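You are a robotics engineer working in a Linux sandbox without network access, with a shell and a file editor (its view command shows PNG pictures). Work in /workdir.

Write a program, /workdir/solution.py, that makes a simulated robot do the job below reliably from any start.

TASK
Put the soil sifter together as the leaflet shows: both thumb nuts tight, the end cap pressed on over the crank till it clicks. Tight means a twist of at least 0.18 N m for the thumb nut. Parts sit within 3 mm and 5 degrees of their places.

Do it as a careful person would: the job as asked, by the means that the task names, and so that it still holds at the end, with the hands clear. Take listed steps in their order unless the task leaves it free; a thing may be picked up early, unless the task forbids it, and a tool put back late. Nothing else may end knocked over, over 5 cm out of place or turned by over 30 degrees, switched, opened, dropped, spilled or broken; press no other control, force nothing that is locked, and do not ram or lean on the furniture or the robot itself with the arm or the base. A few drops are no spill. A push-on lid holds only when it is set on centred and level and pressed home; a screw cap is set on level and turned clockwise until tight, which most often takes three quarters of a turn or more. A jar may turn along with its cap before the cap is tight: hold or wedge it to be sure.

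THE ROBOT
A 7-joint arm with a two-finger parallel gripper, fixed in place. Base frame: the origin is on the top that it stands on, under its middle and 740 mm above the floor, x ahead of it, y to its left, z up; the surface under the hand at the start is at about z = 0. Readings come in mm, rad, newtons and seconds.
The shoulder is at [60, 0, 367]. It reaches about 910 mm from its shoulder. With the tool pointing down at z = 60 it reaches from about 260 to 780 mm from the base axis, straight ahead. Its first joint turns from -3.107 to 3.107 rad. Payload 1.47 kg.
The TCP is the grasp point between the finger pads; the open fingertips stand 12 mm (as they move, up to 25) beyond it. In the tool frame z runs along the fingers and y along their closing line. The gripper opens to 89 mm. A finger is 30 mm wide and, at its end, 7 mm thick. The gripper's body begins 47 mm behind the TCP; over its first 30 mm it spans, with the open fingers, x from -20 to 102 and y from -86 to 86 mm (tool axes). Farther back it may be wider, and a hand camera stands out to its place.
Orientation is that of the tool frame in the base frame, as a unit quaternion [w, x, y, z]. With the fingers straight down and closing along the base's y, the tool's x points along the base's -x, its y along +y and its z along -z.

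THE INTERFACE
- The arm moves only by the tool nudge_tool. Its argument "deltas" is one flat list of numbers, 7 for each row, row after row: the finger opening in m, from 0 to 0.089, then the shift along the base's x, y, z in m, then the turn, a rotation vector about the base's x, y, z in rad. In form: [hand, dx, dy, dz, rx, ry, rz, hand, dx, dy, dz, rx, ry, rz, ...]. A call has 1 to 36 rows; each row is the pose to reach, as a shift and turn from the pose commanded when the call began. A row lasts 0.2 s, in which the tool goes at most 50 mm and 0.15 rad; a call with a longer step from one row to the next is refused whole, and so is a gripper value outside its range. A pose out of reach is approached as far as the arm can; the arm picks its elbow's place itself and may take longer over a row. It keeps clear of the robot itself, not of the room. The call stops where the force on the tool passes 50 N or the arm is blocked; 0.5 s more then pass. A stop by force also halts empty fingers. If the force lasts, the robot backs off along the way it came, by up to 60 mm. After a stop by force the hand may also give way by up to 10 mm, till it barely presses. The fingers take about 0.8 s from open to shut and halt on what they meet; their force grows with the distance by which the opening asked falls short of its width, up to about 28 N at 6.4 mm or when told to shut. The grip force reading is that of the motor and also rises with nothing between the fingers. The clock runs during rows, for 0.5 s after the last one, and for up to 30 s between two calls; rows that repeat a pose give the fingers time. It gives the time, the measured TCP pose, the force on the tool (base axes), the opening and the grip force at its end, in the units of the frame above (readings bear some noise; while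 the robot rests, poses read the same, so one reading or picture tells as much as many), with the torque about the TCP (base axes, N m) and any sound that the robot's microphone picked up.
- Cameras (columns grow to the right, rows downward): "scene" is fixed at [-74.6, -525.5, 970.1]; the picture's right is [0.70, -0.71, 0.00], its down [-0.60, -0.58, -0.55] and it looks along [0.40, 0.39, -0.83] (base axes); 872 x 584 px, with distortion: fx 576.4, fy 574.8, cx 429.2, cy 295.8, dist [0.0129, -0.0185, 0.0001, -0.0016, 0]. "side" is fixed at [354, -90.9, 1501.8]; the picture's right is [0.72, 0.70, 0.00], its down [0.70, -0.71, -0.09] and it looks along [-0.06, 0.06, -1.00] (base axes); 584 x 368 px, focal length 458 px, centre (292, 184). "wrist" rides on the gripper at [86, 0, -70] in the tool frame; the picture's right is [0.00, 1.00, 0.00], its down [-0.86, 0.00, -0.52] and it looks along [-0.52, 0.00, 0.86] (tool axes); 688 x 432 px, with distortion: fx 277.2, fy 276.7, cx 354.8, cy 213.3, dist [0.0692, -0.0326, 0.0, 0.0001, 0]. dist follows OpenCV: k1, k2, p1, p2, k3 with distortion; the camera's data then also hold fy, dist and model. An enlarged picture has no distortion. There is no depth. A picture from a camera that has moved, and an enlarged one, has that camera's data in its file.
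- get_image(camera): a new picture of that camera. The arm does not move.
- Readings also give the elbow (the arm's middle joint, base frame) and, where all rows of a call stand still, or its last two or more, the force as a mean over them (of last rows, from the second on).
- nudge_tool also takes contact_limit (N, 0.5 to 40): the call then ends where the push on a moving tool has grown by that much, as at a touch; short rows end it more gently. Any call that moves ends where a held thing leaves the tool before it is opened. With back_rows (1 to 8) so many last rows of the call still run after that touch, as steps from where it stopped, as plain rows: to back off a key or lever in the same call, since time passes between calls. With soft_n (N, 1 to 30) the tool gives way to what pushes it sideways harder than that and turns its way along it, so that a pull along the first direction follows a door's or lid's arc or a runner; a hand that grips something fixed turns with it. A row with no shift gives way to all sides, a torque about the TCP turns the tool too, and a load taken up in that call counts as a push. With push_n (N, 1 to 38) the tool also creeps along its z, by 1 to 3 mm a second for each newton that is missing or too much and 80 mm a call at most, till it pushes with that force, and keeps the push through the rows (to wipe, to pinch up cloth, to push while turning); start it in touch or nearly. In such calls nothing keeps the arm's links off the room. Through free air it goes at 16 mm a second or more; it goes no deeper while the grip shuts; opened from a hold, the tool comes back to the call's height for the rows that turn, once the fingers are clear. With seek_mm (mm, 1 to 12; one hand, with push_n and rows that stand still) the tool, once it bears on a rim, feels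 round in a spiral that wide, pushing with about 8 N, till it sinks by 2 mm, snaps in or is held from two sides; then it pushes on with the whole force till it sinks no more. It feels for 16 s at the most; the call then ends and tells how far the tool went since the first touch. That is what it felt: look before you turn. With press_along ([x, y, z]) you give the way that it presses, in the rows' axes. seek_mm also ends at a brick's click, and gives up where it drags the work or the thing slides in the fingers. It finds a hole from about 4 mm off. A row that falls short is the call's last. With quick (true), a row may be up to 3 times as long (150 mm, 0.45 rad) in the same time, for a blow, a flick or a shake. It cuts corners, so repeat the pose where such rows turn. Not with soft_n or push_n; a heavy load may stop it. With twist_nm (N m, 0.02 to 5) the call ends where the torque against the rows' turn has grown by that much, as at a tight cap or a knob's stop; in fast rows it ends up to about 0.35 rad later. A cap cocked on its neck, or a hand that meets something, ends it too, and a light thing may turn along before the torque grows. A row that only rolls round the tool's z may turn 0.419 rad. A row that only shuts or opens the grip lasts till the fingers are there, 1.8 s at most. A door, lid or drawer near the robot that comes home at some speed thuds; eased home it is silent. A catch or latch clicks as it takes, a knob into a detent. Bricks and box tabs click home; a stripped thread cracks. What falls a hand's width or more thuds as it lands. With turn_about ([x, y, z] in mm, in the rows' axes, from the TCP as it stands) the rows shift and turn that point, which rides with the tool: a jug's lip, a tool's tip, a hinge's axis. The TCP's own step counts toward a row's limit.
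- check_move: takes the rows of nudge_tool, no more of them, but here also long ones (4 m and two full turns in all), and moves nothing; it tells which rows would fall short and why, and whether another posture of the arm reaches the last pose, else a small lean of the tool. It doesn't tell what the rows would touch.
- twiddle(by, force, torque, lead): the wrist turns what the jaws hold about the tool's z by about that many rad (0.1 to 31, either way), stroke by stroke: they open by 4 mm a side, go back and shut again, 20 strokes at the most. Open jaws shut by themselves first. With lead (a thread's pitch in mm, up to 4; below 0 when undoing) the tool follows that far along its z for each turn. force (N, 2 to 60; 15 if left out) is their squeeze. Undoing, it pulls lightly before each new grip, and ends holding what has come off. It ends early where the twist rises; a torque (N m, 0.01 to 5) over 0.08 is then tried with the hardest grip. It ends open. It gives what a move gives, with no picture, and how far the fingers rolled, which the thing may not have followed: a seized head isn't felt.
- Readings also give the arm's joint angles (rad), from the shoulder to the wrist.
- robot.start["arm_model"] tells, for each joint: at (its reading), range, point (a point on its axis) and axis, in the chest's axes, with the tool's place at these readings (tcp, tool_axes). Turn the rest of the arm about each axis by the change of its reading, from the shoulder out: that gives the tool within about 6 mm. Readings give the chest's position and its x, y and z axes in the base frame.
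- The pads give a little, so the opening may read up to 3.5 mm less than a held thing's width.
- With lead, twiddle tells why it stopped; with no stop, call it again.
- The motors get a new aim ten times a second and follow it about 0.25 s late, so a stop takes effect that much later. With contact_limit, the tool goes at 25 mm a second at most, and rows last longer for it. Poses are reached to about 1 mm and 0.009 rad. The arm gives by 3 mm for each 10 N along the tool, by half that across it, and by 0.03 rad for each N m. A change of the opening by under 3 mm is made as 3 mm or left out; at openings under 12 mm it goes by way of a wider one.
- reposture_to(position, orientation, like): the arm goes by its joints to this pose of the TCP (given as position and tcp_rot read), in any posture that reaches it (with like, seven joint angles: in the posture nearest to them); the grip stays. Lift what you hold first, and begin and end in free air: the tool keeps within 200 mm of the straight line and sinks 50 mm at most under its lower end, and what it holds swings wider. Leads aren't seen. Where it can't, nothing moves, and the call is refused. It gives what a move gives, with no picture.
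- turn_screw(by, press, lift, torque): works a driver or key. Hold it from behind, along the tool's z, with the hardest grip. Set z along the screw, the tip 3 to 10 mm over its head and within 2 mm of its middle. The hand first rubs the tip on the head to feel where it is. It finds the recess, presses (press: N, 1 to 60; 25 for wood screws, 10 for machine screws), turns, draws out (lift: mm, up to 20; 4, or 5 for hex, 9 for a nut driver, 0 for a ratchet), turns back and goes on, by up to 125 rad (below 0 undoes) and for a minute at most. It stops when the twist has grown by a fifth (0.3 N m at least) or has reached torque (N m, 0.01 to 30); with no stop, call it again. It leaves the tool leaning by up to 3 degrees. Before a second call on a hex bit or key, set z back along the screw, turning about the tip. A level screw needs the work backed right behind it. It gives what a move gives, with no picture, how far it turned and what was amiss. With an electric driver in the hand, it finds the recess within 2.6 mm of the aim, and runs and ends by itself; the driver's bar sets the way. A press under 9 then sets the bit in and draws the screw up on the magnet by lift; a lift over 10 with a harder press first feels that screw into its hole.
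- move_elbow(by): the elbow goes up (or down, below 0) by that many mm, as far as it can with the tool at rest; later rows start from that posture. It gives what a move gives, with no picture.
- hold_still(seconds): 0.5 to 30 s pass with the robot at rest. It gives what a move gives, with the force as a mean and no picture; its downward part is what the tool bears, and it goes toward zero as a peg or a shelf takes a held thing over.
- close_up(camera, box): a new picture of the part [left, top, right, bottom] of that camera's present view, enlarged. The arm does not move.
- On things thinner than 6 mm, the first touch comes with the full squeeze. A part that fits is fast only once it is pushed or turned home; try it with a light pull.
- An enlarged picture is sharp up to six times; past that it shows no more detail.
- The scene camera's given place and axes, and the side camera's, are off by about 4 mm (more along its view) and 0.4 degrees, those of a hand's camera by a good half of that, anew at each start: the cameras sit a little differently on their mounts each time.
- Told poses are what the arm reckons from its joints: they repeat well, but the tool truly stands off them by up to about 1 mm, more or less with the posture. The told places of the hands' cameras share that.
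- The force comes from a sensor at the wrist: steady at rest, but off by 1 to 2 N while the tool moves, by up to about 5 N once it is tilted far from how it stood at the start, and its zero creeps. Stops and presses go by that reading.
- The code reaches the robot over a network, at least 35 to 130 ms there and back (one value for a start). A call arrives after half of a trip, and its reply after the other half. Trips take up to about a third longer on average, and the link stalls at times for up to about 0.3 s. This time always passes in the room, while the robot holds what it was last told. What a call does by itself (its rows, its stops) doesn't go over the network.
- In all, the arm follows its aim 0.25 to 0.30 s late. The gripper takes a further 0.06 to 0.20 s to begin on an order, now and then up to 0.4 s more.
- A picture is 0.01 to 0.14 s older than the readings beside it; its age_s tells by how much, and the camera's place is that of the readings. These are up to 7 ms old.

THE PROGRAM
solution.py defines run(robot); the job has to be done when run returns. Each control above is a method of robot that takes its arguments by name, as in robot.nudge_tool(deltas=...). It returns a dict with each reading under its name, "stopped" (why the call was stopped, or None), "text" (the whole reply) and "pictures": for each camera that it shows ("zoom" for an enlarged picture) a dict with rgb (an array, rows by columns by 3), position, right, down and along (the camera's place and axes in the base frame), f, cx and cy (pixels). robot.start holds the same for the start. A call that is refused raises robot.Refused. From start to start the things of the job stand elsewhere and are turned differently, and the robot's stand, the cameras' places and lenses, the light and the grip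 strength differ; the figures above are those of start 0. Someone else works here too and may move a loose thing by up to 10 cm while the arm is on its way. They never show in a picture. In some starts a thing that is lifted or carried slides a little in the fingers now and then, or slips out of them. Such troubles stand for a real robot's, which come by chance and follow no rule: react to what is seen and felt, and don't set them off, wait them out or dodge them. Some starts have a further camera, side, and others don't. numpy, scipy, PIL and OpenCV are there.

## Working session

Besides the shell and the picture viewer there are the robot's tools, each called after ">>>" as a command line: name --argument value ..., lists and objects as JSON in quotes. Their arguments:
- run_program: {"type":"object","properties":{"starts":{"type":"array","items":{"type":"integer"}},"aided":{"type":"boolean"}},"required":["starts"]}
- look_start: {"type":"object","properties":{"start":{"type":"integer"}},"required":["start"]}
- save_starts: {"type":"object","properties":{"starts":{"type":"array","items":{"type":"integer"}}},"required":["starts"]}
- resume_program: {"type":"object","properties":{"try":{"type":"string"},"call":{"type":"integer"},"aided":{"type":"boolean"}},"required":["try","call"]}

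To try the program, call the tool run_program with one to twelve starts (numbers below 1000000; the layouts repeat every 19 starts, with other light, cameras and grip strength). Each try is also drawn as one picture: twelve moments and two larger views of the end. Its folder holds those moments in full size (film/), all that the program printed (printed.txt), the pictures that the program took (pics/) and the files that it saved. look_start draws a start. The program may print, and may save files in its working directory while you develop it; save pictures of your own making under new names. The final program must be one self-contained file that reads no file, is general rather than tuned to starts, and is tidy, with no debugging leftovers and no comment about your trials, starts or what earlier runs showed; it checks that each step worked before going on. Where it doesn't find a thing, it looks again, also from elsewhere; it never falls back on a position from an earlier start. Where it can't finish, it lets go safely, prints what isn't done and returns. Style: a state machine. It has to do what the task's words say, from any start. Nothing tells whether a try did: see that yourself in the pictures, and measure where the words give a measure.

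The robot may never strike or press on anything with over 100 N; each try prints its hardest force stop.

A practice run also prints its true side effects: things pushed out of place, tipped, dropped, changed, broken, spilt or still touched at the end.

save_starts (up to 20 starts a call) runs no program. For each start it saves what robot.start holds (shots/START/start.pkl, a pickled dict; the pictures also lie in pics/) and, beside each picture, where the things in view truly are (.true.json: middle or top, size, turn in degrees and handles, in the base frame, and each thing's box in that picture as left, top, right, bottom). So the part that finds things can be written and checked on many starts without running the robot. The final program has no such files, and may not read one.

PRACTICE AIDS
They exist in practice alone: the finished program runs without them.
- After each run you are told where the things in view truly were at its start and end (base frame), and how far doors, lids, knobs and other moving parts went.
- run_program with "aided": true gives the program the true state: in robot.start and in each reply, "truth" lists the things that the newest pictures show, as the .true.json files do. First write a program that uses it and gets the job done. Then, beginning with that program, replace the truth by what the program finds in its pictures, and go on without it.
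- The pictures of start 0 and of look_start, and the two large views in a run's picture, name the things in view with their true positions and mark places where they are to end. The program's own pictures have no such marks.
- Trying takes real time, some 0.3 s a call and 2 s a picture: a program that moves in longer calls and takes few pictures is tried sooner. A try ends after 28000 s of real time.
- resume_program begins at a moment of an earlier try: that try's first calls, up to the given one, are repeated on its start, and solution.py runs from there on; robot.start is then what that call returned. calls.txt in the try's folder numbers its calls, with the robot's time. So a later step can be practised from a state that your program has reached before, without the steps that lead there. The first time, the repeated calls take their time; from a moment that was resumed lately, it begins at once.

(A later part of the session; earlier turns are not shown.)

>>> run_program --starts '[57,58,67,71,73,78,79,81,85,87,91,94]' --aided true

```text
start 57: the program ran to its end; ended at 1014 s after 595 calls; force stops 0; side effects: none; picture: runs/025_start57/film.png
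truly, at the start (base frame, mm): sifter stand middle [327.0, 6.0, 68.0], turned 15.0 degrees; sifter drum middle [223.0, 224.0, 35.0], turned -85.0 degrees; blue mesh middle [416.0, 367.0, 19.0], turned 81.0 degrees; red paddle middle [406.0, -353.0, 21.0], turned -69.0 degrees; green bridge middle [171.0, -312.0, 26.0], turned -93.0 degrees; crank middle [330.0, -292.0, 30.0], turned -37.0 degrees; thumb nut middle [334.0, -403.0, 17.0], turned 123.0 degrees; thumb nut middle [283.0, -485.0, 14.0], turned 2.0 degrees; yellow end cap middle [285.0, -349.0, 17.0], turned 48.0 degrees; right sifter parts board middle [291.0, -319.0, 19.0], turned -93.0 degrees; sifter leaflet middle [590.0, -12.0, 133.0], turned -91.0 degrees
truly, at the end (base frame, mm): sifter stand middle [327.0, 7.0, 68.0], turned 16.0 degrees; sifter drum middle [327.0, 6.0, 84.0], turned -105.0 degrees; blue mesh middle [327.0, 6.0, 81.0], turned -26.0 degrees; red paddle middle [327.0, 7.0, 121.0], turned -164.0 degrees; green bridge middle [327.0, 7.0, 123.0], turned 15.0 degrees; crank middle [335.0, -21.0, 160.0], turned -73.0 degrees; thumb nut middle [236.0, -18.0, 136.0], turned 162.0 degrees; thumb nut middle [417.0, 32.0, 136.0], turned -8.0 degrees; yellow end cap middle [327.0, 7.0, 163.0], turned -128.0 degrees; sifter leaflet middle [590.0, -12.0, 133.0], turned -91.0 degrees; left sifter parts board middle [290.0, 292.0, 5.0], turned -85.0 degrees; right sifter parts board middle [291.0, -319.0, 19.0], turned -93.0 degrees
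309 setback: the paddle is not where it was
646 setback: found no place for the thumb nut
654 setback: found no place for the thumb nut
The sifter is put together: both nuts are tight and the cap has clicked on.

start 58: the program ran to its end; ended at 1010 s after 583 calls; force stops 0; side effects: none; picture: runs/025_start58/film.png
truly, at the start (base frame, mm): sifter stand middle [326.0, -118.0, 68.0], turned -24.0 degrees; sifter drum middle [237.0, 116.0, 35.0], turned -84.0 degrees; blue mesh middle [432.0, 247.0, 19.0], turned 84.0 degrees; red paddle middle [439.0, -387.0, 52.0], turned -169.0 degrees; green bridge middle [200.0, -425.0, 26.0], turned -90.0 degrees; crank middle [499.0, -511.0, 16.0], turned -60.0 degrees; thumb nut middle [280.0, -364.0, 17.0], turned 139.0 degrees; thumb nut middle [289.0, -472.0, 17.0], turned 46.0 degrees; yellow end cap middle [315.0, -538.0, 17.0], turned 144.0 degrees; right sifter parts board middle [320.0, -425.0, 19.0], turned -90.0 degrees; sifter leaflet middle [594.0, -117.0, 133.0], turned -90.0 degrees
truly, at the end (base frame, mm): sifter stand middle [326.0, -117.0, 68.0], turned -24.0 degrees; sifter drum middle [326.0, -118.0, 84.0], turned -144.0 degrees; blue mesh middle [327.0, -118.0, 81.0], turned -25.0 degrees; red paddle middle [327.0, -118.0, 121.0], turned -24.0 degrees; green bridge middle [327.0, -117.0, 123.0], turned -25.0 degrees; crank middle [315.0, -145.0, 160.0], turned -114.0 degrees; thumb nut middle [412.0, -156.0, 136.0], turned 5.0 degrees; thumb nut middle [241.0, -78.0, 136.0], turned -29.0 degrees; yellow end cap middle [326.0, -118.0, 163.0], turned -143.0 degrees; sifter leaflet middle [594.0, -117.0, 133.0], turned -90.0 degrees; left sifter parts board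 middle [302.0, 185.0, 5.0], turned -84.0 degrees; right sifter parts board middle [320.0, -425.0, 19.0], turned -90.0 degrees
The sifter is put together: both nuts are tight and the cap has clicked on.

start 67: the program ran to its end; ended at 279 s after 185 calls; force stops 0; side effects: none; picture: runs/025_start67/film.png
truly, at the start (base frame, mm): sifter stand middle [307.0, -213.0, 68.0], turned -89.0 degrees; sifter drum middle [230.0, 48.0, 35.0], turned -90.0 degrees; blue mesh middle [411.0, 125.0, 19.0], turned -87.0 degrees; red paddle middle [404.0, -493.0, 53.0], turned -91.0 degrees; green bridge middle [198.0, -555.0, 26.0], turned -91.0 degrees; crank middle [291.0, -587.0, 30.0], turned 52.0 degrees; thumb nut middle [276.0, -479.0, 17.0], turned 85.0 degrees; thumb nut middle [488.0, -497.0, 12.0], turned -20.0 degrees; yellow end cap middle [440.0, -680.0, 17.0], turned 31.0 degrees; right sifter parts board middle [318.0, -556.0, 19.0], turned -91.0 degrees
truly, at the end (base frame, mm): sifter stand middle [307.0, -213.0, 68.0], turned -89.0 degrees; sifter drum middle [230.0, 48.0, 35.0], turned -90.0 degrees; blue mesh middle [411.0, 125.0, 19.0], turned -87.0 degrees; red paddle middle [404.0, -493.0, 53.0], turned -91.0 degrees; green bridge middle [198.0, -555.0, 26.0], turned -91.0 degrees; crank middle [291.0, -587.0, 30.0], turned 52.0 degrees; thumb nut middle [276.0, -479.0, 17.0], turned 85.0 degrees; thumb nut middle [488.0, -497.0, 12.0], turned -20.0 degrees; yellow end cap middle [440.0, -680.0, 17.0], turned 31.0 degrees; left sifter parts board middle [302.0, 110.0, 5.0], turned -90.0 degrees; yellow cloth middle [398.0, 398.0, 25.0], its own corners [[465.0, 463.0, 1.0], [411.0, 378.0, 1.0], [316.0,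 266.0, 1.0], [359.0, 491.0, 4.0]], 25% lying open; sifter leaflet middle [590.0, -220.0, 133.0], turned -90.0 degrees; green tape gun middle [96.0, 448.0, 29.0], turned 4.0 degrees
248 setback: found no place for the drum
253 setback: found no place for the drum
255 setback: found no place for the drum
257 setback: found no place for the drum
258 setback: found no place for the drum
260 setback: found no place for the drum
262 setback: found no place for the drum
263 setback: found no place for the drum
265 setback: found no place for the drum
267 setback: found no place for the drum
268 setback: found no place for the drum
Not done: drum, mesh, paddle, bridge, thumb nut, thumb nut, crank, end cap (found no place for the drum).

start 71: the program ran to its end; ended at 1605 s after 886 calls; force stops 0; side effects: none; picture: runs/025_start71/film.png
truly, at the start (base frame, mm): sifter stand middle [325.0, 78.0, 68.0], turned 75.0 degrees; sifter drum middle [212.0, 333.0, 35.0], turned -89.0 degrees; blue mesh middle [449.0, 450.0, 18.0], turned -174.0 degrees; red paddle middle [324.0, -204.0, 52.0], turned 29.0 degrees; green bridge middle [200.0, -225.0, 26.0], turned -90.0 degrees; crank middle [295.0, -90.0, 30.0], turned -15.0 degrees; thumb nut middle [348.0, -336.0, 17.0], turned 138.0 degrees; thumb nut middle [288.0, -344.0, 17.0], turned -124.0 degrees; yellow end cap middle [458.0, -396.0, 10.0], turned -2.0 degrees; sifter leaflet middle [590.0, 80.0, 133.0], turned -90.0 degrees; right sifter parts board middle [320.0, -225.0, 19.0], turned -90.0 degrees
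truly, at the end (base frame, mm): sifter stand middle [324.0, 78.0, 68.0], turned 75.0 degrees; sifter drum middle [323.0, 78.0, 84.0], turned 134.0 degrees; blue mesh middle [323.0, 78.0, 81.0], turned -148.0 degrees; red paddle middle [323.0, 79.0, 121.0], turned -104.0 degrees; green bridge middle [324.0, 79.0, 123.0], turned 74.0 degrees; crank middle [294.0, 86.0, 160.0], turned 166.0 degrees; thumb nut middle [349.0, 169.0, 136.0], turned 43.0 degrees; thumb nut middle [299.0, -13.0, 136.0], turned 131.0 degrees; yellow end cap middle [323.0, 79.0, 163.0], turned 173.0 degrees; sifter leaflet middle [590.0, 80.0, 133.0], turned -90.0 degrees; right sifter parts board middle [320.0, -225.0, 19.0], turned -90.0 degrees; left sifter parts board middle [292.0, 399.0, 5.0], turned -90.0 degrees
truly, parts that move: brown carton back top flap turns from 90 (shut) to 0 (open) degrees: 0 at the start, 0 to 0 on the way, 0 at the end; brown carton right top flap turns from 90 (shut) to 0 (open) degrees: -0 at the start, -0 to -0 on the way, -0 at the end; brown carton back wall turns from 90 (shut) to 0 (open) degrees: 178 at the start, 178 to 178 on the way, 178 at the end; brown carton right bottom flap turns from 90 (shut) to 0 (open) degrees: -0 at the start, -0 to -0 on the way, -0 at the end; brown carton right wall turns from 90 (shut) to 0 (open) degrees: 2 at the start, 2 to 2 on the way, 2 at the end
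299 setback: the paddle is not where it was
624 setback: the part slipped from the fingers
1102 setback: the crank is not to be seen
1240 setback: the crank is not to be seen
1323 setback: the part slipped from the fingers
The sifter is put together: both nuts are tight and the cap has clicked on.

start 73: the program ran to its end; ended at 1026 s after 621 calls; force stops 0; side effects: none; picture: runs/025_start73/film.png
truly, at the start (base frame, mm): sifter stand middle [312.0, -316.0, 68.0], turned -163.0 degrees; sifter drum middle [241.0, -79.0, 35.0], turned 177.0 degrees; blue mesh middle [462.0, 48.0, 18.0], turned 21.0 degrees; red paddle middle [405.0, -560.0, 53.0], turned -90.0 degrees; green bridge middle [200.0, -625.0, 26.0], turned -90.0 degrees; crank middle [423.0, -675.0, 30.0], turned 148.0 degrees; thumb nut middle [279.0, -628.0, 17.0], turned -33.0 degrees; thumb nut middle [336.0, -693.0, 17.0], turned -102.0 degrees; yellow end cap middle [340.0, -572.0, 17.0], turned 174.0 degrees; sifter leaflet middle [595.0, -323.0, 133.0], turned -89.0 degrees; right sifter parts board middle [320.0, -625.0, 19.0], turned -90.0 degrees
truly, at the end (base frame, mm): sifter stand middle [311.0, -314.0, 68.0], turned -163.0 degrees; sifter drum middle [311.0, -313.0, 84.0], turned -43.0 degrees; blue mesh middle [311.0, -313.0, 81.0], turned 114.0 degrees; red paddle middle [311.0, -313.0, 121.0], turned 15.0 degrees; green bridge middle [311.0, -314.0, 123.0], turned -163.0 degrees; crank middle [303.0, -284.0, 160.0], turned 105.0 degrees; thumb nut middle [221.0, -342.0, 136.0], turned -43.0 degrees; thumb nut middle [401.0, -287.0, 136.0], turned -80.0 degrees; yellow end cap middle [311.0, -312.0, 163.0], turned 118.0 degrees; sifter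 leaflet middle [595.0, -323.0, 133.0], turned -89.0 degrees; left sifter parts board middle [291.0, -17.0, 5.0], turned -90.0 degrees; right sifter parts board middle [320.0, -625.0, 19.0], turned -90.0 degrees
truly, parts that move: brown carton right bottom flap turns from 90 (shut) to 0 (open) degrees: -0 at the start, -0 to -0 on the way, -0 at the end; brown carton right wall turns from 90 (shut) to 0 (open) degrees: 2 at the start, 2 to 2 on the way, 2 at the end; brown carton back bottom flap turns from 90 (shut) to 0 (open) degrees: 0 at the start, 0 to 0 on the way, 0 at the end
The sifter is put together: both nuts are tight and the cap has clicked on.

start 78: the program ran to its end; ended at 1013 s after 587 calls; force stops 0; side effects: none; picture: runs/025_start78/film.png
truly, at the start (base frame, mm): sifter stand middle [289.0, 89.0, 68.0], turned 81.0 degrees; sifter drum middle [218.0, 341.0, 35.0], turned -91.0 degrees; blue mesh middle [400.0, 413.0, 19.0], turned -97.0 degrees; red paddle middle [289.0, -136.0, 52.0], turned -180.0 degrees; green bridge middle [189.0, -238.0, 26.0], turned -92.0 degrees; crank middle [370.0, -382.0, 30.0], turned 138.0 degrees; thumb nut middle [332.0, -253.0, 17.0], turned -33.0 degrees; thumb nut middle [383.0, -203.0, 17.0], turned 10.0 degrees; yellow end cap middle [447.0, -239.0, 17.0], turned 102.0 degrees; sifter leaflet middle [590.0, 80.0, 133.0], turned -90.0 degrees; left sifter parts board middle [291.0, 401.0, 5.0], turned -91.0 degrees; potted snake plant middle [603.0, 635.0, 289.0], turned 90.0 degrees
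truly, at the end (base frame, mm): sifter stand middle [289.0, 89.0, 68.0], turned 81.0 degrees; sifter drum middle [288.0, 90.0, 84.0], turned -99.0 degrees; blue mesh middle [288.0, 90.0, 81.0], turned 151.0 degrees; red paddle middle [289.0, 90.0, 121.0], turned -97.0 degrees; green bridge middle [289.0, 90.0, 123.0], turned 81.0 degrees; crank middle [259.0, 93.0, 160.0], turned 173.0 degrees; thumb nut middle [304.0, 182.0, 136.0], turned 3.0 degrees; thumb nut middle [274.0, -3.0, 136.0], turned -39.0 degrees; yellow end cap middle [288.0, 90.0, 163.0], turned 125.0 degrees; sifter leaflet middle [590.0, 80.0, 133.0], turned -90.0 degrees; left sifter parts board middle [291.0, 401.0, 5.0], turned -91.0 degrees; right sifter parts board middle [309.0, -242.0, 19.0], turned -92.0 degrees
268 setback: the paddle is not where it was
627 setback: there is no room to turn the nut
The sifter is put together: both nuts are tight and the cap has clicked on.

start 79: the program ran to its end; ended at 985 s after 604 calls; force stops 0; side effects: none; picture: runs/025_start79/film.png
truly, at the start (base frame, mm): sifter stand middle [432.0, 39.0, 68.0], turned -142.0 degrees; sifter drum middle [230.0, 121.0, 35.0], turned -45.0 degrees; blue mesh middle [305.0, 345.0, 19.0], turned -85.0 degrees; red paddle middle [663.0, -123.0, 52.0], turned -106.0 degrees; green bridge middle [583.0, -301.0, 26.0], turned -45.0 degrees; crank middle [847.0, -243.0, 30.0], turned -151.0 degrees; thumb nut middle [763.0, -71.0, 12.0], turned -7.0 degrees; thumb nut middle [677.0, -277.0, 17.0], turned 0.0 degrees; yellow end cap middle [707.0, -205.0, 17.0], turned -138.0 degrees; sifter leaflet middle [643.0, 196.0, 133.0], turned -45.0 degrees; left sifter parts board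 middle [237.0, 216.0, 5.0], turned -45.0 degrees
truly, at the end (base frame, mm): sifter stand middle [431.0, 38.0, 68.0], turned -142.0 degrees; sifter drum middle [431.0, 37.0, 84.0], turned 98.0 degrees; blue mesh middle [432.0, 38.0, 81.0], turned -152.0 degrees; red paddle middle [431.0, 38.0, 121.0], turned 38.0 degrees; green bridge middle [432.0, 38.0, 123.0], turned 38.0 degrees; crank middle [413.0, 62.0, 160.0], turned 128.0 degrees; thumb nut middle [357.0, -20.0, 136.0], turned -84.0 degrees; thumb nut middle [505.0, 96.0, 136.0], turned -45.0 degrees; yellow end cap middle [431.0, 39.0, 163.0], turned 122.0 degrees; sifter leaflet middle [643.0, 196.0, 133.0], turned -45.0 degrees; left sifter parts board middle [237.0, 216.0, 5.0], turned -45.0 degrees
The sifter is put together: both nuts are tight and the cap has clicked on.

start 81: the program ran to its end; ended at 1474 s after 934 calls; force stops 0; side effects: none; picture: runs/025_start81/film.png
truly, at the start (base frame, mm): sifter stand middle [276.0, -92.0, 68.0], turned 89.0 degrees; sifter drum middle [233.0, 138.0, 35.0], turned -87.0 degrees; blue mesh middle [398.0, 303.0, 19.0], turned -170.0 degrees; red paddle middle [437.0, -406.0, 21.0], turned -40.0 degrees; green bridge middle [194.0, -380.0, 26.0], turned -88.0 degrees; crank middle [341.0, -474.0, 30.0], turned -162.0 degrees; thumb nut middle [298.0, -297.0, 17.0], turned -52.0 degrees; thumb nut middle [432.0, -481.0, 17.0], turned 156.0 degrees; yellow end cap middle [340.0, -356.0, 17.0], turned -81.0 degrees; sifter leaflet middle [593.0, -60.0, 133.0], turned -90.0 degrees; left sifter parts board middle [301.0, 204.0, 5.0], turned -87.0 degrees; right sifter parts board middle [313.0, -376.0, 19.0], turned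 -88.0 degrees
truly, at the end (base frame, mm): sifter stand middle [276.0, -92.0, 68.0], turned 89.0 degrees; sifter drum middle [277.0, -92.0, 84.0], turned -152.0 degrees; blue mesh middle [277.0, -91.0, 81.0], turned -142.0 degrees; red paddle middle [278.0, -92.0, 122.0], turned -86.0 degrees; green bridge middle [277.0, -92.0, 123.0], turned 88.0 degrees; crank middle [309.0, -90.0, 159.0], turned 4.0 degrees; thumb nut middle [274.0, -186.0, 136.0], turned 117.0 degrees; thumb nut middle [279.0, 2.0, 136.0], turned 48.0 degrees; yellow end cap middle [280.0, -92.0, 164.0], turned -28.0 degrees; sifter leaflet middle [593.0, -60.0, 133.0], turned -90.0 degrees; right sifter parts board middle [313.0, -376.0, 19.0], turned -88.0 degrees; left sifter parts board middle [301.0, 204.0, 5.0], turned -87.0 degrees
truly, parts that move: brown carton right top flap turns from 90 (shut) to 0 (open) degrees: -0 at the start, -0 to -0 on the way, -0 at the end; brown carton back top flap turns from 90 (shut) to 0 (open) degrees: 0 at the start, 0 to 0 on the way, 0 at the end; brown carton back wall turns from 90 (shut) to 0 (open) degrees: 178 at the start, 178 to 178 on the way, 178 at the end; brown carton right bottom flap turns from 90 (shut) to 0 (open) degrees: -0 at the start, -0 to -0 on the way, -0 at the end; brown carton back bottom flap turns from 90 (shut) to 0 (open) degrees: 0 at the start, 0 to 0 on the way, 0 at the end; brown carton right wall turns from 90 (shut) to 0 (open) degrees: 2 at the start, 2 to 2 on the way, 2 at the end
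202 setback: the drum is not where it was
378 setback: the mesh does not go in
455 setback: the mesh does not go in
506 setback: the part slipped from the fingers
982 setback: the thumb nut is not to be seen in the fingers
The sifter is put together: both nuts are tight and the cap has clicked on.

start 85: the program ran to its end; ended at 923 s after 602 calls; force stops 0; side effects: none; picture: runs/025_start85/film.png
truly, at the start (base frame, mm): sifter stand middle [341.0, 81.0, 68.0], turned 158.0 degrees; sifter drum middle [238.0, 342.0, 35.0], turned -90.0 degrees; blue mesh middle [392.0, 476.0, 19.0], turned -90.0 degrees; red paddle middle [435.0, -192.0, 52.0], turned 166.0 degrees; green bridge middle [176.0, -210.0, 26.0], turned -89.0 degrees; crank middle [403.0, -309.0, 33.0], turned 116.0 degrees; thumb nut middle [291.0, -131.0, 17.0], turned 159.0 degrees; thumb nut middle [315.0, -288.0, 17.0], turned 49.0 degrees; yellow end cap middle [298.0, -221.0, 17.0], turned -142.0 degrees; sifter leaflet middle [590.0, 80.0, 133.0], turned -90.0 degrees; right sifter parts board middle [296.0, -207.0, 19.0], turned -89.0 degrees
truly, at the end (base frame, mm): sifter stand middle [341.0, 80.0, 68.0], turned 158.0 degrees; sifter drum middle [342.0, 81.0, 84.0], turned 157.0 degrees; blue mesh middle [341.0, 81.0, 81.0], turned 128.0 degrees; red paddle middle [341.0, 81.0, 121.0], turned 158.0 degrees; green bridge middle [341.0, 80.0, 123.0], turned -23.0 degrees; crank middle [352.0, 109.0, 160.0], turned 68.0 degrees; thumb nut middle [254.0, 116.0, 136.0], turned 172.0 degrees; thumb nut middle [428.0, 45.0, 136.0], turned 71.0 degrees; yellow end cap middle [342.0, 82.0, 163.0], turned -168.0 degrees; sifter leaflet middle [590.0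, 80.0, 133.0], turned -90.0 degrees; right sifter parts board middle [296.0, -207.0, 19.0], turned -89.0 degrees; left sifter parts board middle [310.0, 404.0, 5.0], turned -90.0 degrees
150 setback: the drum is not where it was
The sifter is put together: both nuts are tight and the cap has clicked on.

start 87: the program ran to its end; ended at 1224 s after 749 calls; force stops 0; side effects: none; picture: runs/025_start87/film.png
truly, at the start (base frame, mm): sifter stand middle [361.0, -212.0, 68.0], turned -96.0 degrees; sifter drum middle [228.0, 32.0, 35.0], turned -92.0 degrees; blue mesh middle [455.0, 161.0, 19.0], turned -174.0 degrees; red paddle middle [301.0, -686.0, 13.0], turned 111.0 degrees; green bridge middle [176.0, -523.0, 26.0], turned -87.0 degrees; crank middle [489.0, -622.0, 16.0], turned 66.0 degrees; thumb nut middle [453.0, -476.0, 17.0], turned 150.0 degrees; thumb nut middle [286.0, -456.0, 17.0], turned 47.0 degrees; yellow end cap middle [313.0, -547.0, 17.0], turned 177.0 degrees; sifter leaflet middle [595.0, -243.0, 133.0], turned -89.0 degrees; right sifter parts board middle [296.0, -516.0, 19.0], turned -87.0 degrees
truly, at the end (base frame, mm): sifter stand middle [360.0, -212.0, 68.0], turned -96.0 degrees; sifter drum middle [360.0, -212.0, 84.0], turned 144.0 degrees; blue mesh middle [359.0, -212.0, 81.0], turned -122.0 degrees; red paddle middle [359.0, -212.0, 121.0], turned 83.0 degrees; green bridge middle [360.0, -212.0, 123.0], turned 83.0 degrees; crank middle [329.0, -208.0, 159.0], turned 173.0 degrees; thumb nut middle [371.0, -119.0, 136.0], turned -155.0 degrees; thumb nut middle [350.0, -306.0, 136.0], turned 111.0 degrees; yellow end cap middle [358.0, -212.0, 164.0], turned -120.0 degrees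; sifter leaflet middle [595.0, -243.0, 133.0], turned -89.0 degrees; right sifter parts board middle [296.0, -516.0, 19.0], turned -87.0 degrees; left sifter parts board middle [302.0, 91.0, 5.0], turned -92.0 degrees
323 setback: found no way to carry the mesh
The sifter is put together: both nuts are tight and the cap has clicked on.

start 91: the program ran to its end; ended at 973 s after 626 calls; force stops 0; side effects: none; picture: runs/025_start91/film.png
truly, at the start (base frame, mm): sifter stand middle [326.0, -184.0, 68.0], turned -93.0 degrees; sifter drum middle [229.0, 50.0, 35.0], turned -94.0 degrees; blue mesh middle [470.0, 162.0, 19.0], turned 99.0 degrees; red paddle middle [471.0, -512.0, 13.0], turned -156.0 degrees; green bridge middle [167.0, -484.0, 26.0], turned -94.0 degrees; crank middle [284.0, -615.0, 30.0], turned 22.0 degrees; thumb nut middle [300.0, -544.0, 17.0], turned 132.0 degrees; thumb nut middle [306.0, -420.0, 17.0], turned 56.0 degrees; yellow end cap middle [397.0, -616.0, 17.0], turned 143.0 degrees; sifter leaflet middle [596.0, -173.0, 133.0], turned -89.0 degrees; left sifter parts board middle [305.0, 107.0, 5.0], turned -94.0 degrees
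truly, at the end (base frame, mm): sifter stand middle [326.0, -184.0, 68.0], turned -93.0 degrees; sifter drum middle [325.0, -185.0, 84.0], turned 27.0 degrees; blue mesh middle [325.0, -185.0, 81.0], turned -150.0 degrees; red paddle middle [325.0, -185.0, 121.0], turned -92.0 degrees; green bridge middle [326.0, -185.0, 123.0], turned 87.0 degrees; crank middle [296.0, -183.0, 160.0], turned 178.0 degrees; thumb nut middle [330.0, -91.0, 136.0], turned -70.0 degrees; thumb nut middle [321.0, -278.0, 136.0], turned 8.0 degrees; yellow end cap middle [325.0, -185.0, 163.0], turned 100.0 degrees; sifter leaflet middle [596.0, -173.0, 133.0], turned -89.0 degrees; left sifter parts board middle [305.0, 107.0, 5.0], turned -94.0 degrees; right sifter parts board middle [287.0, -492.0, 19.0], turned -94.0 degrees
The sifter is put together: both nuts are tight and the cap has clicked on.

start 94: the program ran to its end; ended at 1170 s after 797 calls; force stops 0; side effects: none; picture: runs/025_start94/film.png
truly, at the start (base frame, mm): sifter stand middle [314.0, -59.0, 68.0], turned -16.0 degrees; sifter drum middle [210.0, 174.0, 35.0], turned -93.0 degrees; blue mesh middle [436.0, 254.0, 19.0], turned 110.0 degrees; red paddle middle [405.0, -310.0, 53.0], turned -90.0 degrees; green bridge middle [200.0, -375.0, 26.0], turned -90.0 degrees; crank middle [434.0, -509.0, 33.0], turned 116.0 degrees; thumb nut middle [470.0, -338.0, 17.0], turned -104.0 degrees; thumb nut middle [287.0, -288.0, 17.0], turned 67.0 degrees; yellow end cap middle [351.0, -367.0, 17.0], turned 9.0 degrees; sifter leaflet middle [590.0, -70.0, 133.0], turned -90.0 degrees; right sifter parts board middle [320.0, -375.0, 19.0], turned -90.0 degrees
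truly, at the end (base frame, mm): sifter stand middle [314.0, -59.0, 68.0], turned -16.0 degrees; sifter drum middle [315.0, -58.0, 84.0], turned 165.0 degrees; blue mesh middle [315.0, -58.0, 81.0], turned 49.0 degrees; red paddle middle [315.0, -58.0, 121.0], turned 164.0 degrees; green bridge middle [314.0, -59.0, 123.0], turned -16.0 degrees; crank middle [323.0, -30.0, 160.0], turned 73.0 degrees; thumb nut middle [405.0, -85.0, 136.0], turned 99.0 degrees; thumb nut middle [224.0, -33.0, 136.0], turned -124.0 degrees; yellow end cap middle [315.0, -58.0, 163.0], turned 116.0 degrees; sifter leaflet middle [590.0, -70.0, 133.0], turned -90.0 degrees; left sifter parts board middle [285.0, 232.0, 5.0], turned -93.0 degrees; right sifter parts board middle [320.0, -375.0, 19.0], turned -90.0 degrees
604 setback: found no way to carry the thumb nut
611 setback: found no way to carry the thumb nut
688 setback: found no way to carry the thumb nut
695 setback: found no way to carry the thumb nut
774 setback: found no way to carry the thumb nut
779 setback: found no way to carry the thumb nut
The sifter is put together: both nuts are tight and the cap has clicked on.
```

```bash
cd /workdir && wc -l solution.py src/*.py | tail -3
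sed -n '/PICK/,$p' runs/025_start67/log.txt | cut -c1-190 | head -60
```

```text
   192 src/i_grip.py
   450 src/j_job.py
  4315 total
[ 178.4 #98] PICK drum q [-1.5  0.2 -0.   2.2  0.5  0.6  1.8] real 390
[ 178.4 #98]   grasp direct True w 12 open 38.0 lean 0 cam [-0.87  0.5  -0.  ] at [231.  48.  49.] slide [0. 0. 0.] 1.0s
[ 182.9 #99]   travel False to [231.  48. 109.] 0.4s
[ 182.9 #99]   grasp direct True w 12 open 38.0 lean 0 cam [ 1.  0. -0.] at [231.  48.  49.] slide [0. 0. 0.] 1.4s
[ 196.9 #102]    REFUSED reposture_to it found no way there; nothing moved
[ 198.2 #103]    REFUSED reposture_to it found no way there; nothing moved
[ 199.3 #104]    REFUSED reposture_to it found no way there; nothing moved
[ 200.4 #105]    REFUSED reposture_to it found no way there; nothing moved
[ 200.4 #105]    REFUSED reposture_to it found no way there; nothing moved
[ 200.4 #105]    REFUSED reposture_to it found no way there; nothing moved
[ 200.4 #105]    REFUSED reposture_to it found no way there; nothing moved
[ 201.8 #106]    REFUSED reposture_to it found no way there; nothing moved
[ 201.8 #106]    REFUSED reposture_to it found no way there; nothing moved
[ 201.8 #106]    REFUSED reposture_to it found no way there; nothing moved
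[ 201.8 #106]    REFUSED reposture_to it found no way there; nothing moved
[ 201.8 #106]    REFUSED reposture_to it found no way there; nothing moved
[ 201.8 #106]    REFUSED reposture_to it found no way there; nothing moved
[ 201.8 #106]    REFUSED reposture_to it found no way there; nothing moved
[ 201.8 #106]    REFUSED reposture_to it found no way there; nothing moved
[ 201.8 #106]    REFUSED reposture_to it found no way there; nothing moved
[ 201.8 #106]   travel False to [231.  48. 109.] 8.9s
[ 201.8 #106]   grasp direct True w 12 open 38.0 lean 0 cam [-0.26 -0.97  0.  ] at [231.  48.  49.] slide [0. 0. 0.] 10.3s
[ 205.2 #107]    REFUSED reposture_to it found no way there; nothing moved
[ 205.2 #107]    REFUSED reposture_to it found no way there; nothing moved
[ 205.2 #107]    REFUSED reposture_to it found no way there; nothing moved
[ 207.7 #109]    REFUSED reposture_to it found no way there; nothing moved
[ 207.7 #109]    REFUSED reposture_to it found no way there; nothing moved
[ 207.7 #109]    REFUSED reposture_to it found no way there; nothing moved
[ 207.7 #109]    REFUSED reposture_to it found no way there; nothing moved
[ 207.7 #109]    REFUSED reposture_to it found no way there; nothing moved
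[ 209.5 #110]    REFUSED reposture_to it found no way there; nothing moved
[ 209.5 #110]    REFUSED reposture_to it found no way there; nothing moved
[ 212.2 #111]    REFUSED reposture_to it found no way there; nothing moved
[ 212.2 #111]    REFUSED reposture_to it found no way there; nothing moved
[ 213.3 #112]    REFUSED reposture_to it found no way there; nothing moved
[ 213.3 #112]    REFUSED reposture_to it found no way there; nothing moved
[ 213.3 #112]    REFUSED reposture_to it found no way there; nothing moved
[ 215.1 #113]    REFUSED reposture_to it found no way there; nothing moved
[ 216.1 #114]    REFUSED reposture_to it found no way there; nothing moved
[ 216.1 #114]   travel False to [231.  48. 109.] 1.8s
[ 216.1 #114]   grasp direct False w 12 open 38.0 lean 10 cam [-0.26  0.95  0.17] at [235.  33.  55.] slide [0. 0. 0.] 24.9s
[ 237.0 #119]   fit drum v20 score 0.68 moved [-1.1  0.5 -0. ] at [229.8  48.5  33.6] yaw 30.2 tilt 0.1 | err [-0.2  0.5 -1.4] true yaw -90.0 tilt 0
[ 246.8 #125] SET_DOWN drum q [-1.4  0.4  1.6  2.8  2.7 -0.5  1.9] real 483
[ 247.9 #127]   held v21 score 0.66/0.73 slid [ 1.4 -0.3 -1.6] [ 0.2 -0.7  0.1] at [229.4  49.2 105.2] yaw 30.2 tilt 0.9 | err [-0.6  1.2  0.2] true yaw -90.0 tilt 0
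[ 247.9 #127] SETBACK found no place for the drum
[ 247.9 #127] RECOVER drum q [-1.4  0.4  1.6  2.8  2.7 -0.5  1.9] real 485
[ 252.2 #128] SET_DOWN drum q [-1.9  0.5  2.1  2.7  2.8 -0.7  1.8] real 490
[ 253.3 #130]   held v22 score 0.72/0.74 slid [ 0.1 -0.   0. ] [-0.  -0.3 -0. ] at [229.4  48.9 175. ] yaw 30.2 tilt 1.1 | err [-0.6  0.9  0. ] true yaw -90.0 tilt 0
[ 253.3 #130] SETBACK found no place for the drum
[ 253.3 #130] RECOVER drum q [-1.9  0.5  2.1  2.7  2.8 -0.7  1.8] real 492
[ 253.3 #130] SET_DOWN drum q [-1.9  0.5  2.1  2.7  2.8 -0.7  1.8] real 492
[ 255.0 #132]   held v23 score 0.73/0.73 slid [0. 0. 0.] [ 0. -0. -0.] at [229.5  48.9 175. ] yaw 30.2 tilt 1.1 | err [-0.5  0.9 -0. ] true yaw -90.0 tilt 0
[ 255.0 #132] SETBACK found no place for the drum
[ 255.0 #132] RECOVER drum q [-1.9  0.5  2.1  2.7  2.8 -0.7  1.8] real 495
[ 255.0 #132] SET_DOWN drum q [-1.9  0.5  2.1  2.7  2.8 -0.7  1.8] real 495
[ 256.7 #134]   held v24 score 0.73/0.73 slid [0. 0. 0.] [ 0.1 -0.   0. ] at [229.5  48.9 175. ] yaw 30.2 tilt 1.2 | err [-0.5  0.9  0. ] true yaw -90.0 tilt 0
[ 256.7 #134] SETBACK found no place for the drum
[ 256.7 #134] RECOVER drum q [-1.9  0.5  2.1  2.7  2.8 -0.7  1.8] real 498
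[ 256.7 #134] SET_DOWN drum q [-1.9  0.5  2.1  2.7  2.8 -0.7  1.8] real 498
[ 258.3 #136]   held v25 score 0.73/0.73 slid [-0. -0.  0.] [-0.  0. -0.] at [229.5  48.9 175. ] yaw 30.2 tilt 1.2 | err [-0.5  0.9  0. ] true yaw -90.0 tilt 0
```

```bash
cd /workdir && for s in 57 58 71 73 78 79 81 85 87 91 94; do echo == $s $(grep -c STRAIGHTEN runs/025_start$s/log.txt) $(grep FINISH runs/025_start$s/log.txt | grep -o "real.*"); grep TRUTH runs/025_start$s/log.txt | sed -n '1p;$p' | cut -c24-250; done
```

```text
== 57 1 real 2021
tand [327, 7, 68] y16 t0 drum [327, 6, 84] y-105 t0 paddle [327, 7, 121] y-164 t1 crank [335, -22, 159] y-74 t4 cap [285, -349, 17] y48 t0 drum [-0.   0.4]
tand [327, 7, 68] y16 t0 drum [327, 6, 84] y-105 t0 paddle [327, 7, 121] y-164 t0 crank [335, -21, 160] y-73 t3 cap [327, 7, 163] y-128 t0 drum [0.  0.3]
== 58 1 real 2023
tand [326, -117, 68] y-24 t0 drum [326, -118, 84] y-144 t0 paddle [326, -118, 121] y-24 t0 crank [314, -145, 159] y-114 t4 cap [315, -538, 17] y144 t0 drum [-0.6  0.6]
tand [326, -117, 68] y-24 t0 drum [326, -118, 84] y-144 t0 paddle [327, -118, 121] y-24 t0 crank [315, -145, 160] y-114 t3 cap [326, -118, 163] y-143 t0 drum [-0.9 -0.3]
== 71 1 real 2571
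tand [324, 78, 68] y75 t0 drum [323, 78, 84] y134 t0 paddle [323, 79, 121] y-104 t1 crank [294, 86, 159] y166 t4 cap [458, -396, 10] y-2 t90 drum [-0.5  1.2]
tand [324, 78, 68] y75 t0 drum [323, 78, 84] y134 t0 paddle [323, 79, 121] y-104 t1 crank [294, 86, 160] y166 t3 cap [323, 79, 163] y173 t1 drum [-0.3  1.1]
== 73 2 real 1957
tand [311, -314, 68] y-163 t0 drum [311, -314, 84] y-43 t0 paddle [311, -313, 121] y16 t2 crank [303, -284, 159] y106 t6 cap [340, -572, 17] y174 t0 drum [0.1 0.6]
tand [311, -314, 68] y-163 t0 drum [311, -313, 84] y-43 t0 paddle [311, -313, 121] y15 t1 crank [303, -284, 160] y105 t4 cap [311, -312, 163] y118 t1 drum [-0.6  1. ]
== 78 3 real 2063
tand [289, 89, 68] y81 t0 drum [289, 90, 84] y-99 t0 paddle [289, 90, 121] y-100 t2 crank [259, 95, 159] y170 t5 cap [447, -239, 17] y102 t0 drum [1.3 0.3]
tand [289, 89, 68] y81 t0 drum [288, 90, 84] y-99 t0 paddle [289, 90, 121] y-97 t1 crank [259, 93, 160] y173 t4 cap [288, 90, 163] y125 t1 drum [0.1 0.5]
== 79 1 real 1967
tand [431, 38, 68] y-142 t0 drum [431, 37, 84] y98 t0 paddle [431, 38, 121] y38 t2 crank [413, 62, 159] y128 t5 cap [707, -205, 17] y-138 t0 drum [-0.4 -0. ]
tand [431, 38, 68] y-142 t0 drum [431, 37, 84] y98 t0 paddle [431, 38, 121] y38 t1 crank [413, 62, 160] y128 t4 cap [431, 39, 163] y122 t1 drum [-0.3 -0.1]
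== 81 4 real 2488
tand [276, -92, 68] y89 t0 drum [276, -91, 84] y-152 t0 paddle [278, -92, 122] y-91 t4 crank [309, -93, 158] y-1 t7 cap [340, -356, 17] y-81 t0 drum [-0.7  0.1]
tand [276, -92, 68] y89 t0 drum [277, -92, 84] y-152 t0 paddle [278, -92, 122] y-86 t3 crank [309, -90, 159] y4 t6 cap [280, -92, 164] y-28 t3 drum [-0.4  1. ]
== 85 3 real 1958
tand [341, 80, 68] y158 t0 drum [342, 81, 84] y157 t0 paddle [341, 81, 121] y158 t1 crank [353, 109, 159] y68 t5 cap [298, -221, 17] y-142 t0 drum [-0.2  0.1]
tand [341, 80, 68] y158 t0 drum [342, 81, 84] y157 t0 paddle [341, 81, 121] y158 t1 crank [352, 109, 160] y68 t4 cap [342, 82, 163] y-168 t1 drum [0.9 1.1]
== 87 5 real 2204
tand [360, -212, 68] y-96 t0 drum [360, -212, 84] y144 t0 paddle [359, -212, 121] y84 t2 crank [329, -209, 159] y174 t6 cap [313, -547, 17] y177 t0 drum [1. 1.]
tand [360, -212, 68] y-96 t0 drum [360, -212, 84] y144 t0 paddle [359, -212, 121] y83 t2 crank [329, -208, 159] y173 t5 cap [358, -212, 164] y-120 t2 drum [-0.3  1. ]
== 91 1 real 1956
tand [326, -184, 68] y-93 t0 drum [325, -185, 84] y27 t0 paddle [325, -185, 121] y-93 t1 crank [296, -184, 159] y177 t4 cap [397, -616, 17] y143 t0 drum [-0.1  0.6]
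tand [326, -184, 68] y-93 t0 drum [325, -185, 84] y27 t0 paddle [325, -185, 121] y-92 t1 crank [296, -183, 160] y178 t3 cap [325, -185, 163] y100 t1 drum [-0.1  1.2]
== 94 1 real 2276
tand [314, -59, 68] y-16 t0 drum [315, -58, 84] y165 t0 paddle [315, -58, 121] y164 t1 crank [323, -30, 159] y74 t4 cap [351, -367, 17] y9 t0 drum [-0.4  0.8]
tand [314, -59, 68] y-16 t0 drum [315, -58, 84] y165 t0 paddle [315, -58, 121] y164 t0 crank [323, -30, 160] y73 t3 cap [315, -58, 163] y116 t0 drum [0.3 1.2]
```

```bash
cd /workdir && ls && wc -l src/*.py && cat dev/mk.sh
```

```text
dev
pics
runs
shots
solution.py
src
start0
   182 src/a_geom.py
    98 src/b_shape.py
   202 src/c_vision.py
   373 src/d_arm.py
   136 src/e_parts.py
    66 src/f_eye.py
   126 src/g_find.py
   257 src/h_bench.py
   192 src/i_grip.py
   450 src/j_job.py
  2082 total
#!/bin/bash
# mk.sh final | mk.sh dev SKIP_NUTS SIM_CAP REAL_CAP
cd /workdir
if [ "$1" = final ]; then cat src/*.py > solution.py; else (cat src/*.py; echo "SKIP_NUTS, SIM_CAP, REAL_CAP = $2, $3, $4"; cat dev/spy.py) > solution.py; fi
python -c "exec(open('solution.py').read().replace(\"open('log.txt', 'w')\",\"open('/tmp/log.txt','w')\"))"; wc -l solution.py
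```

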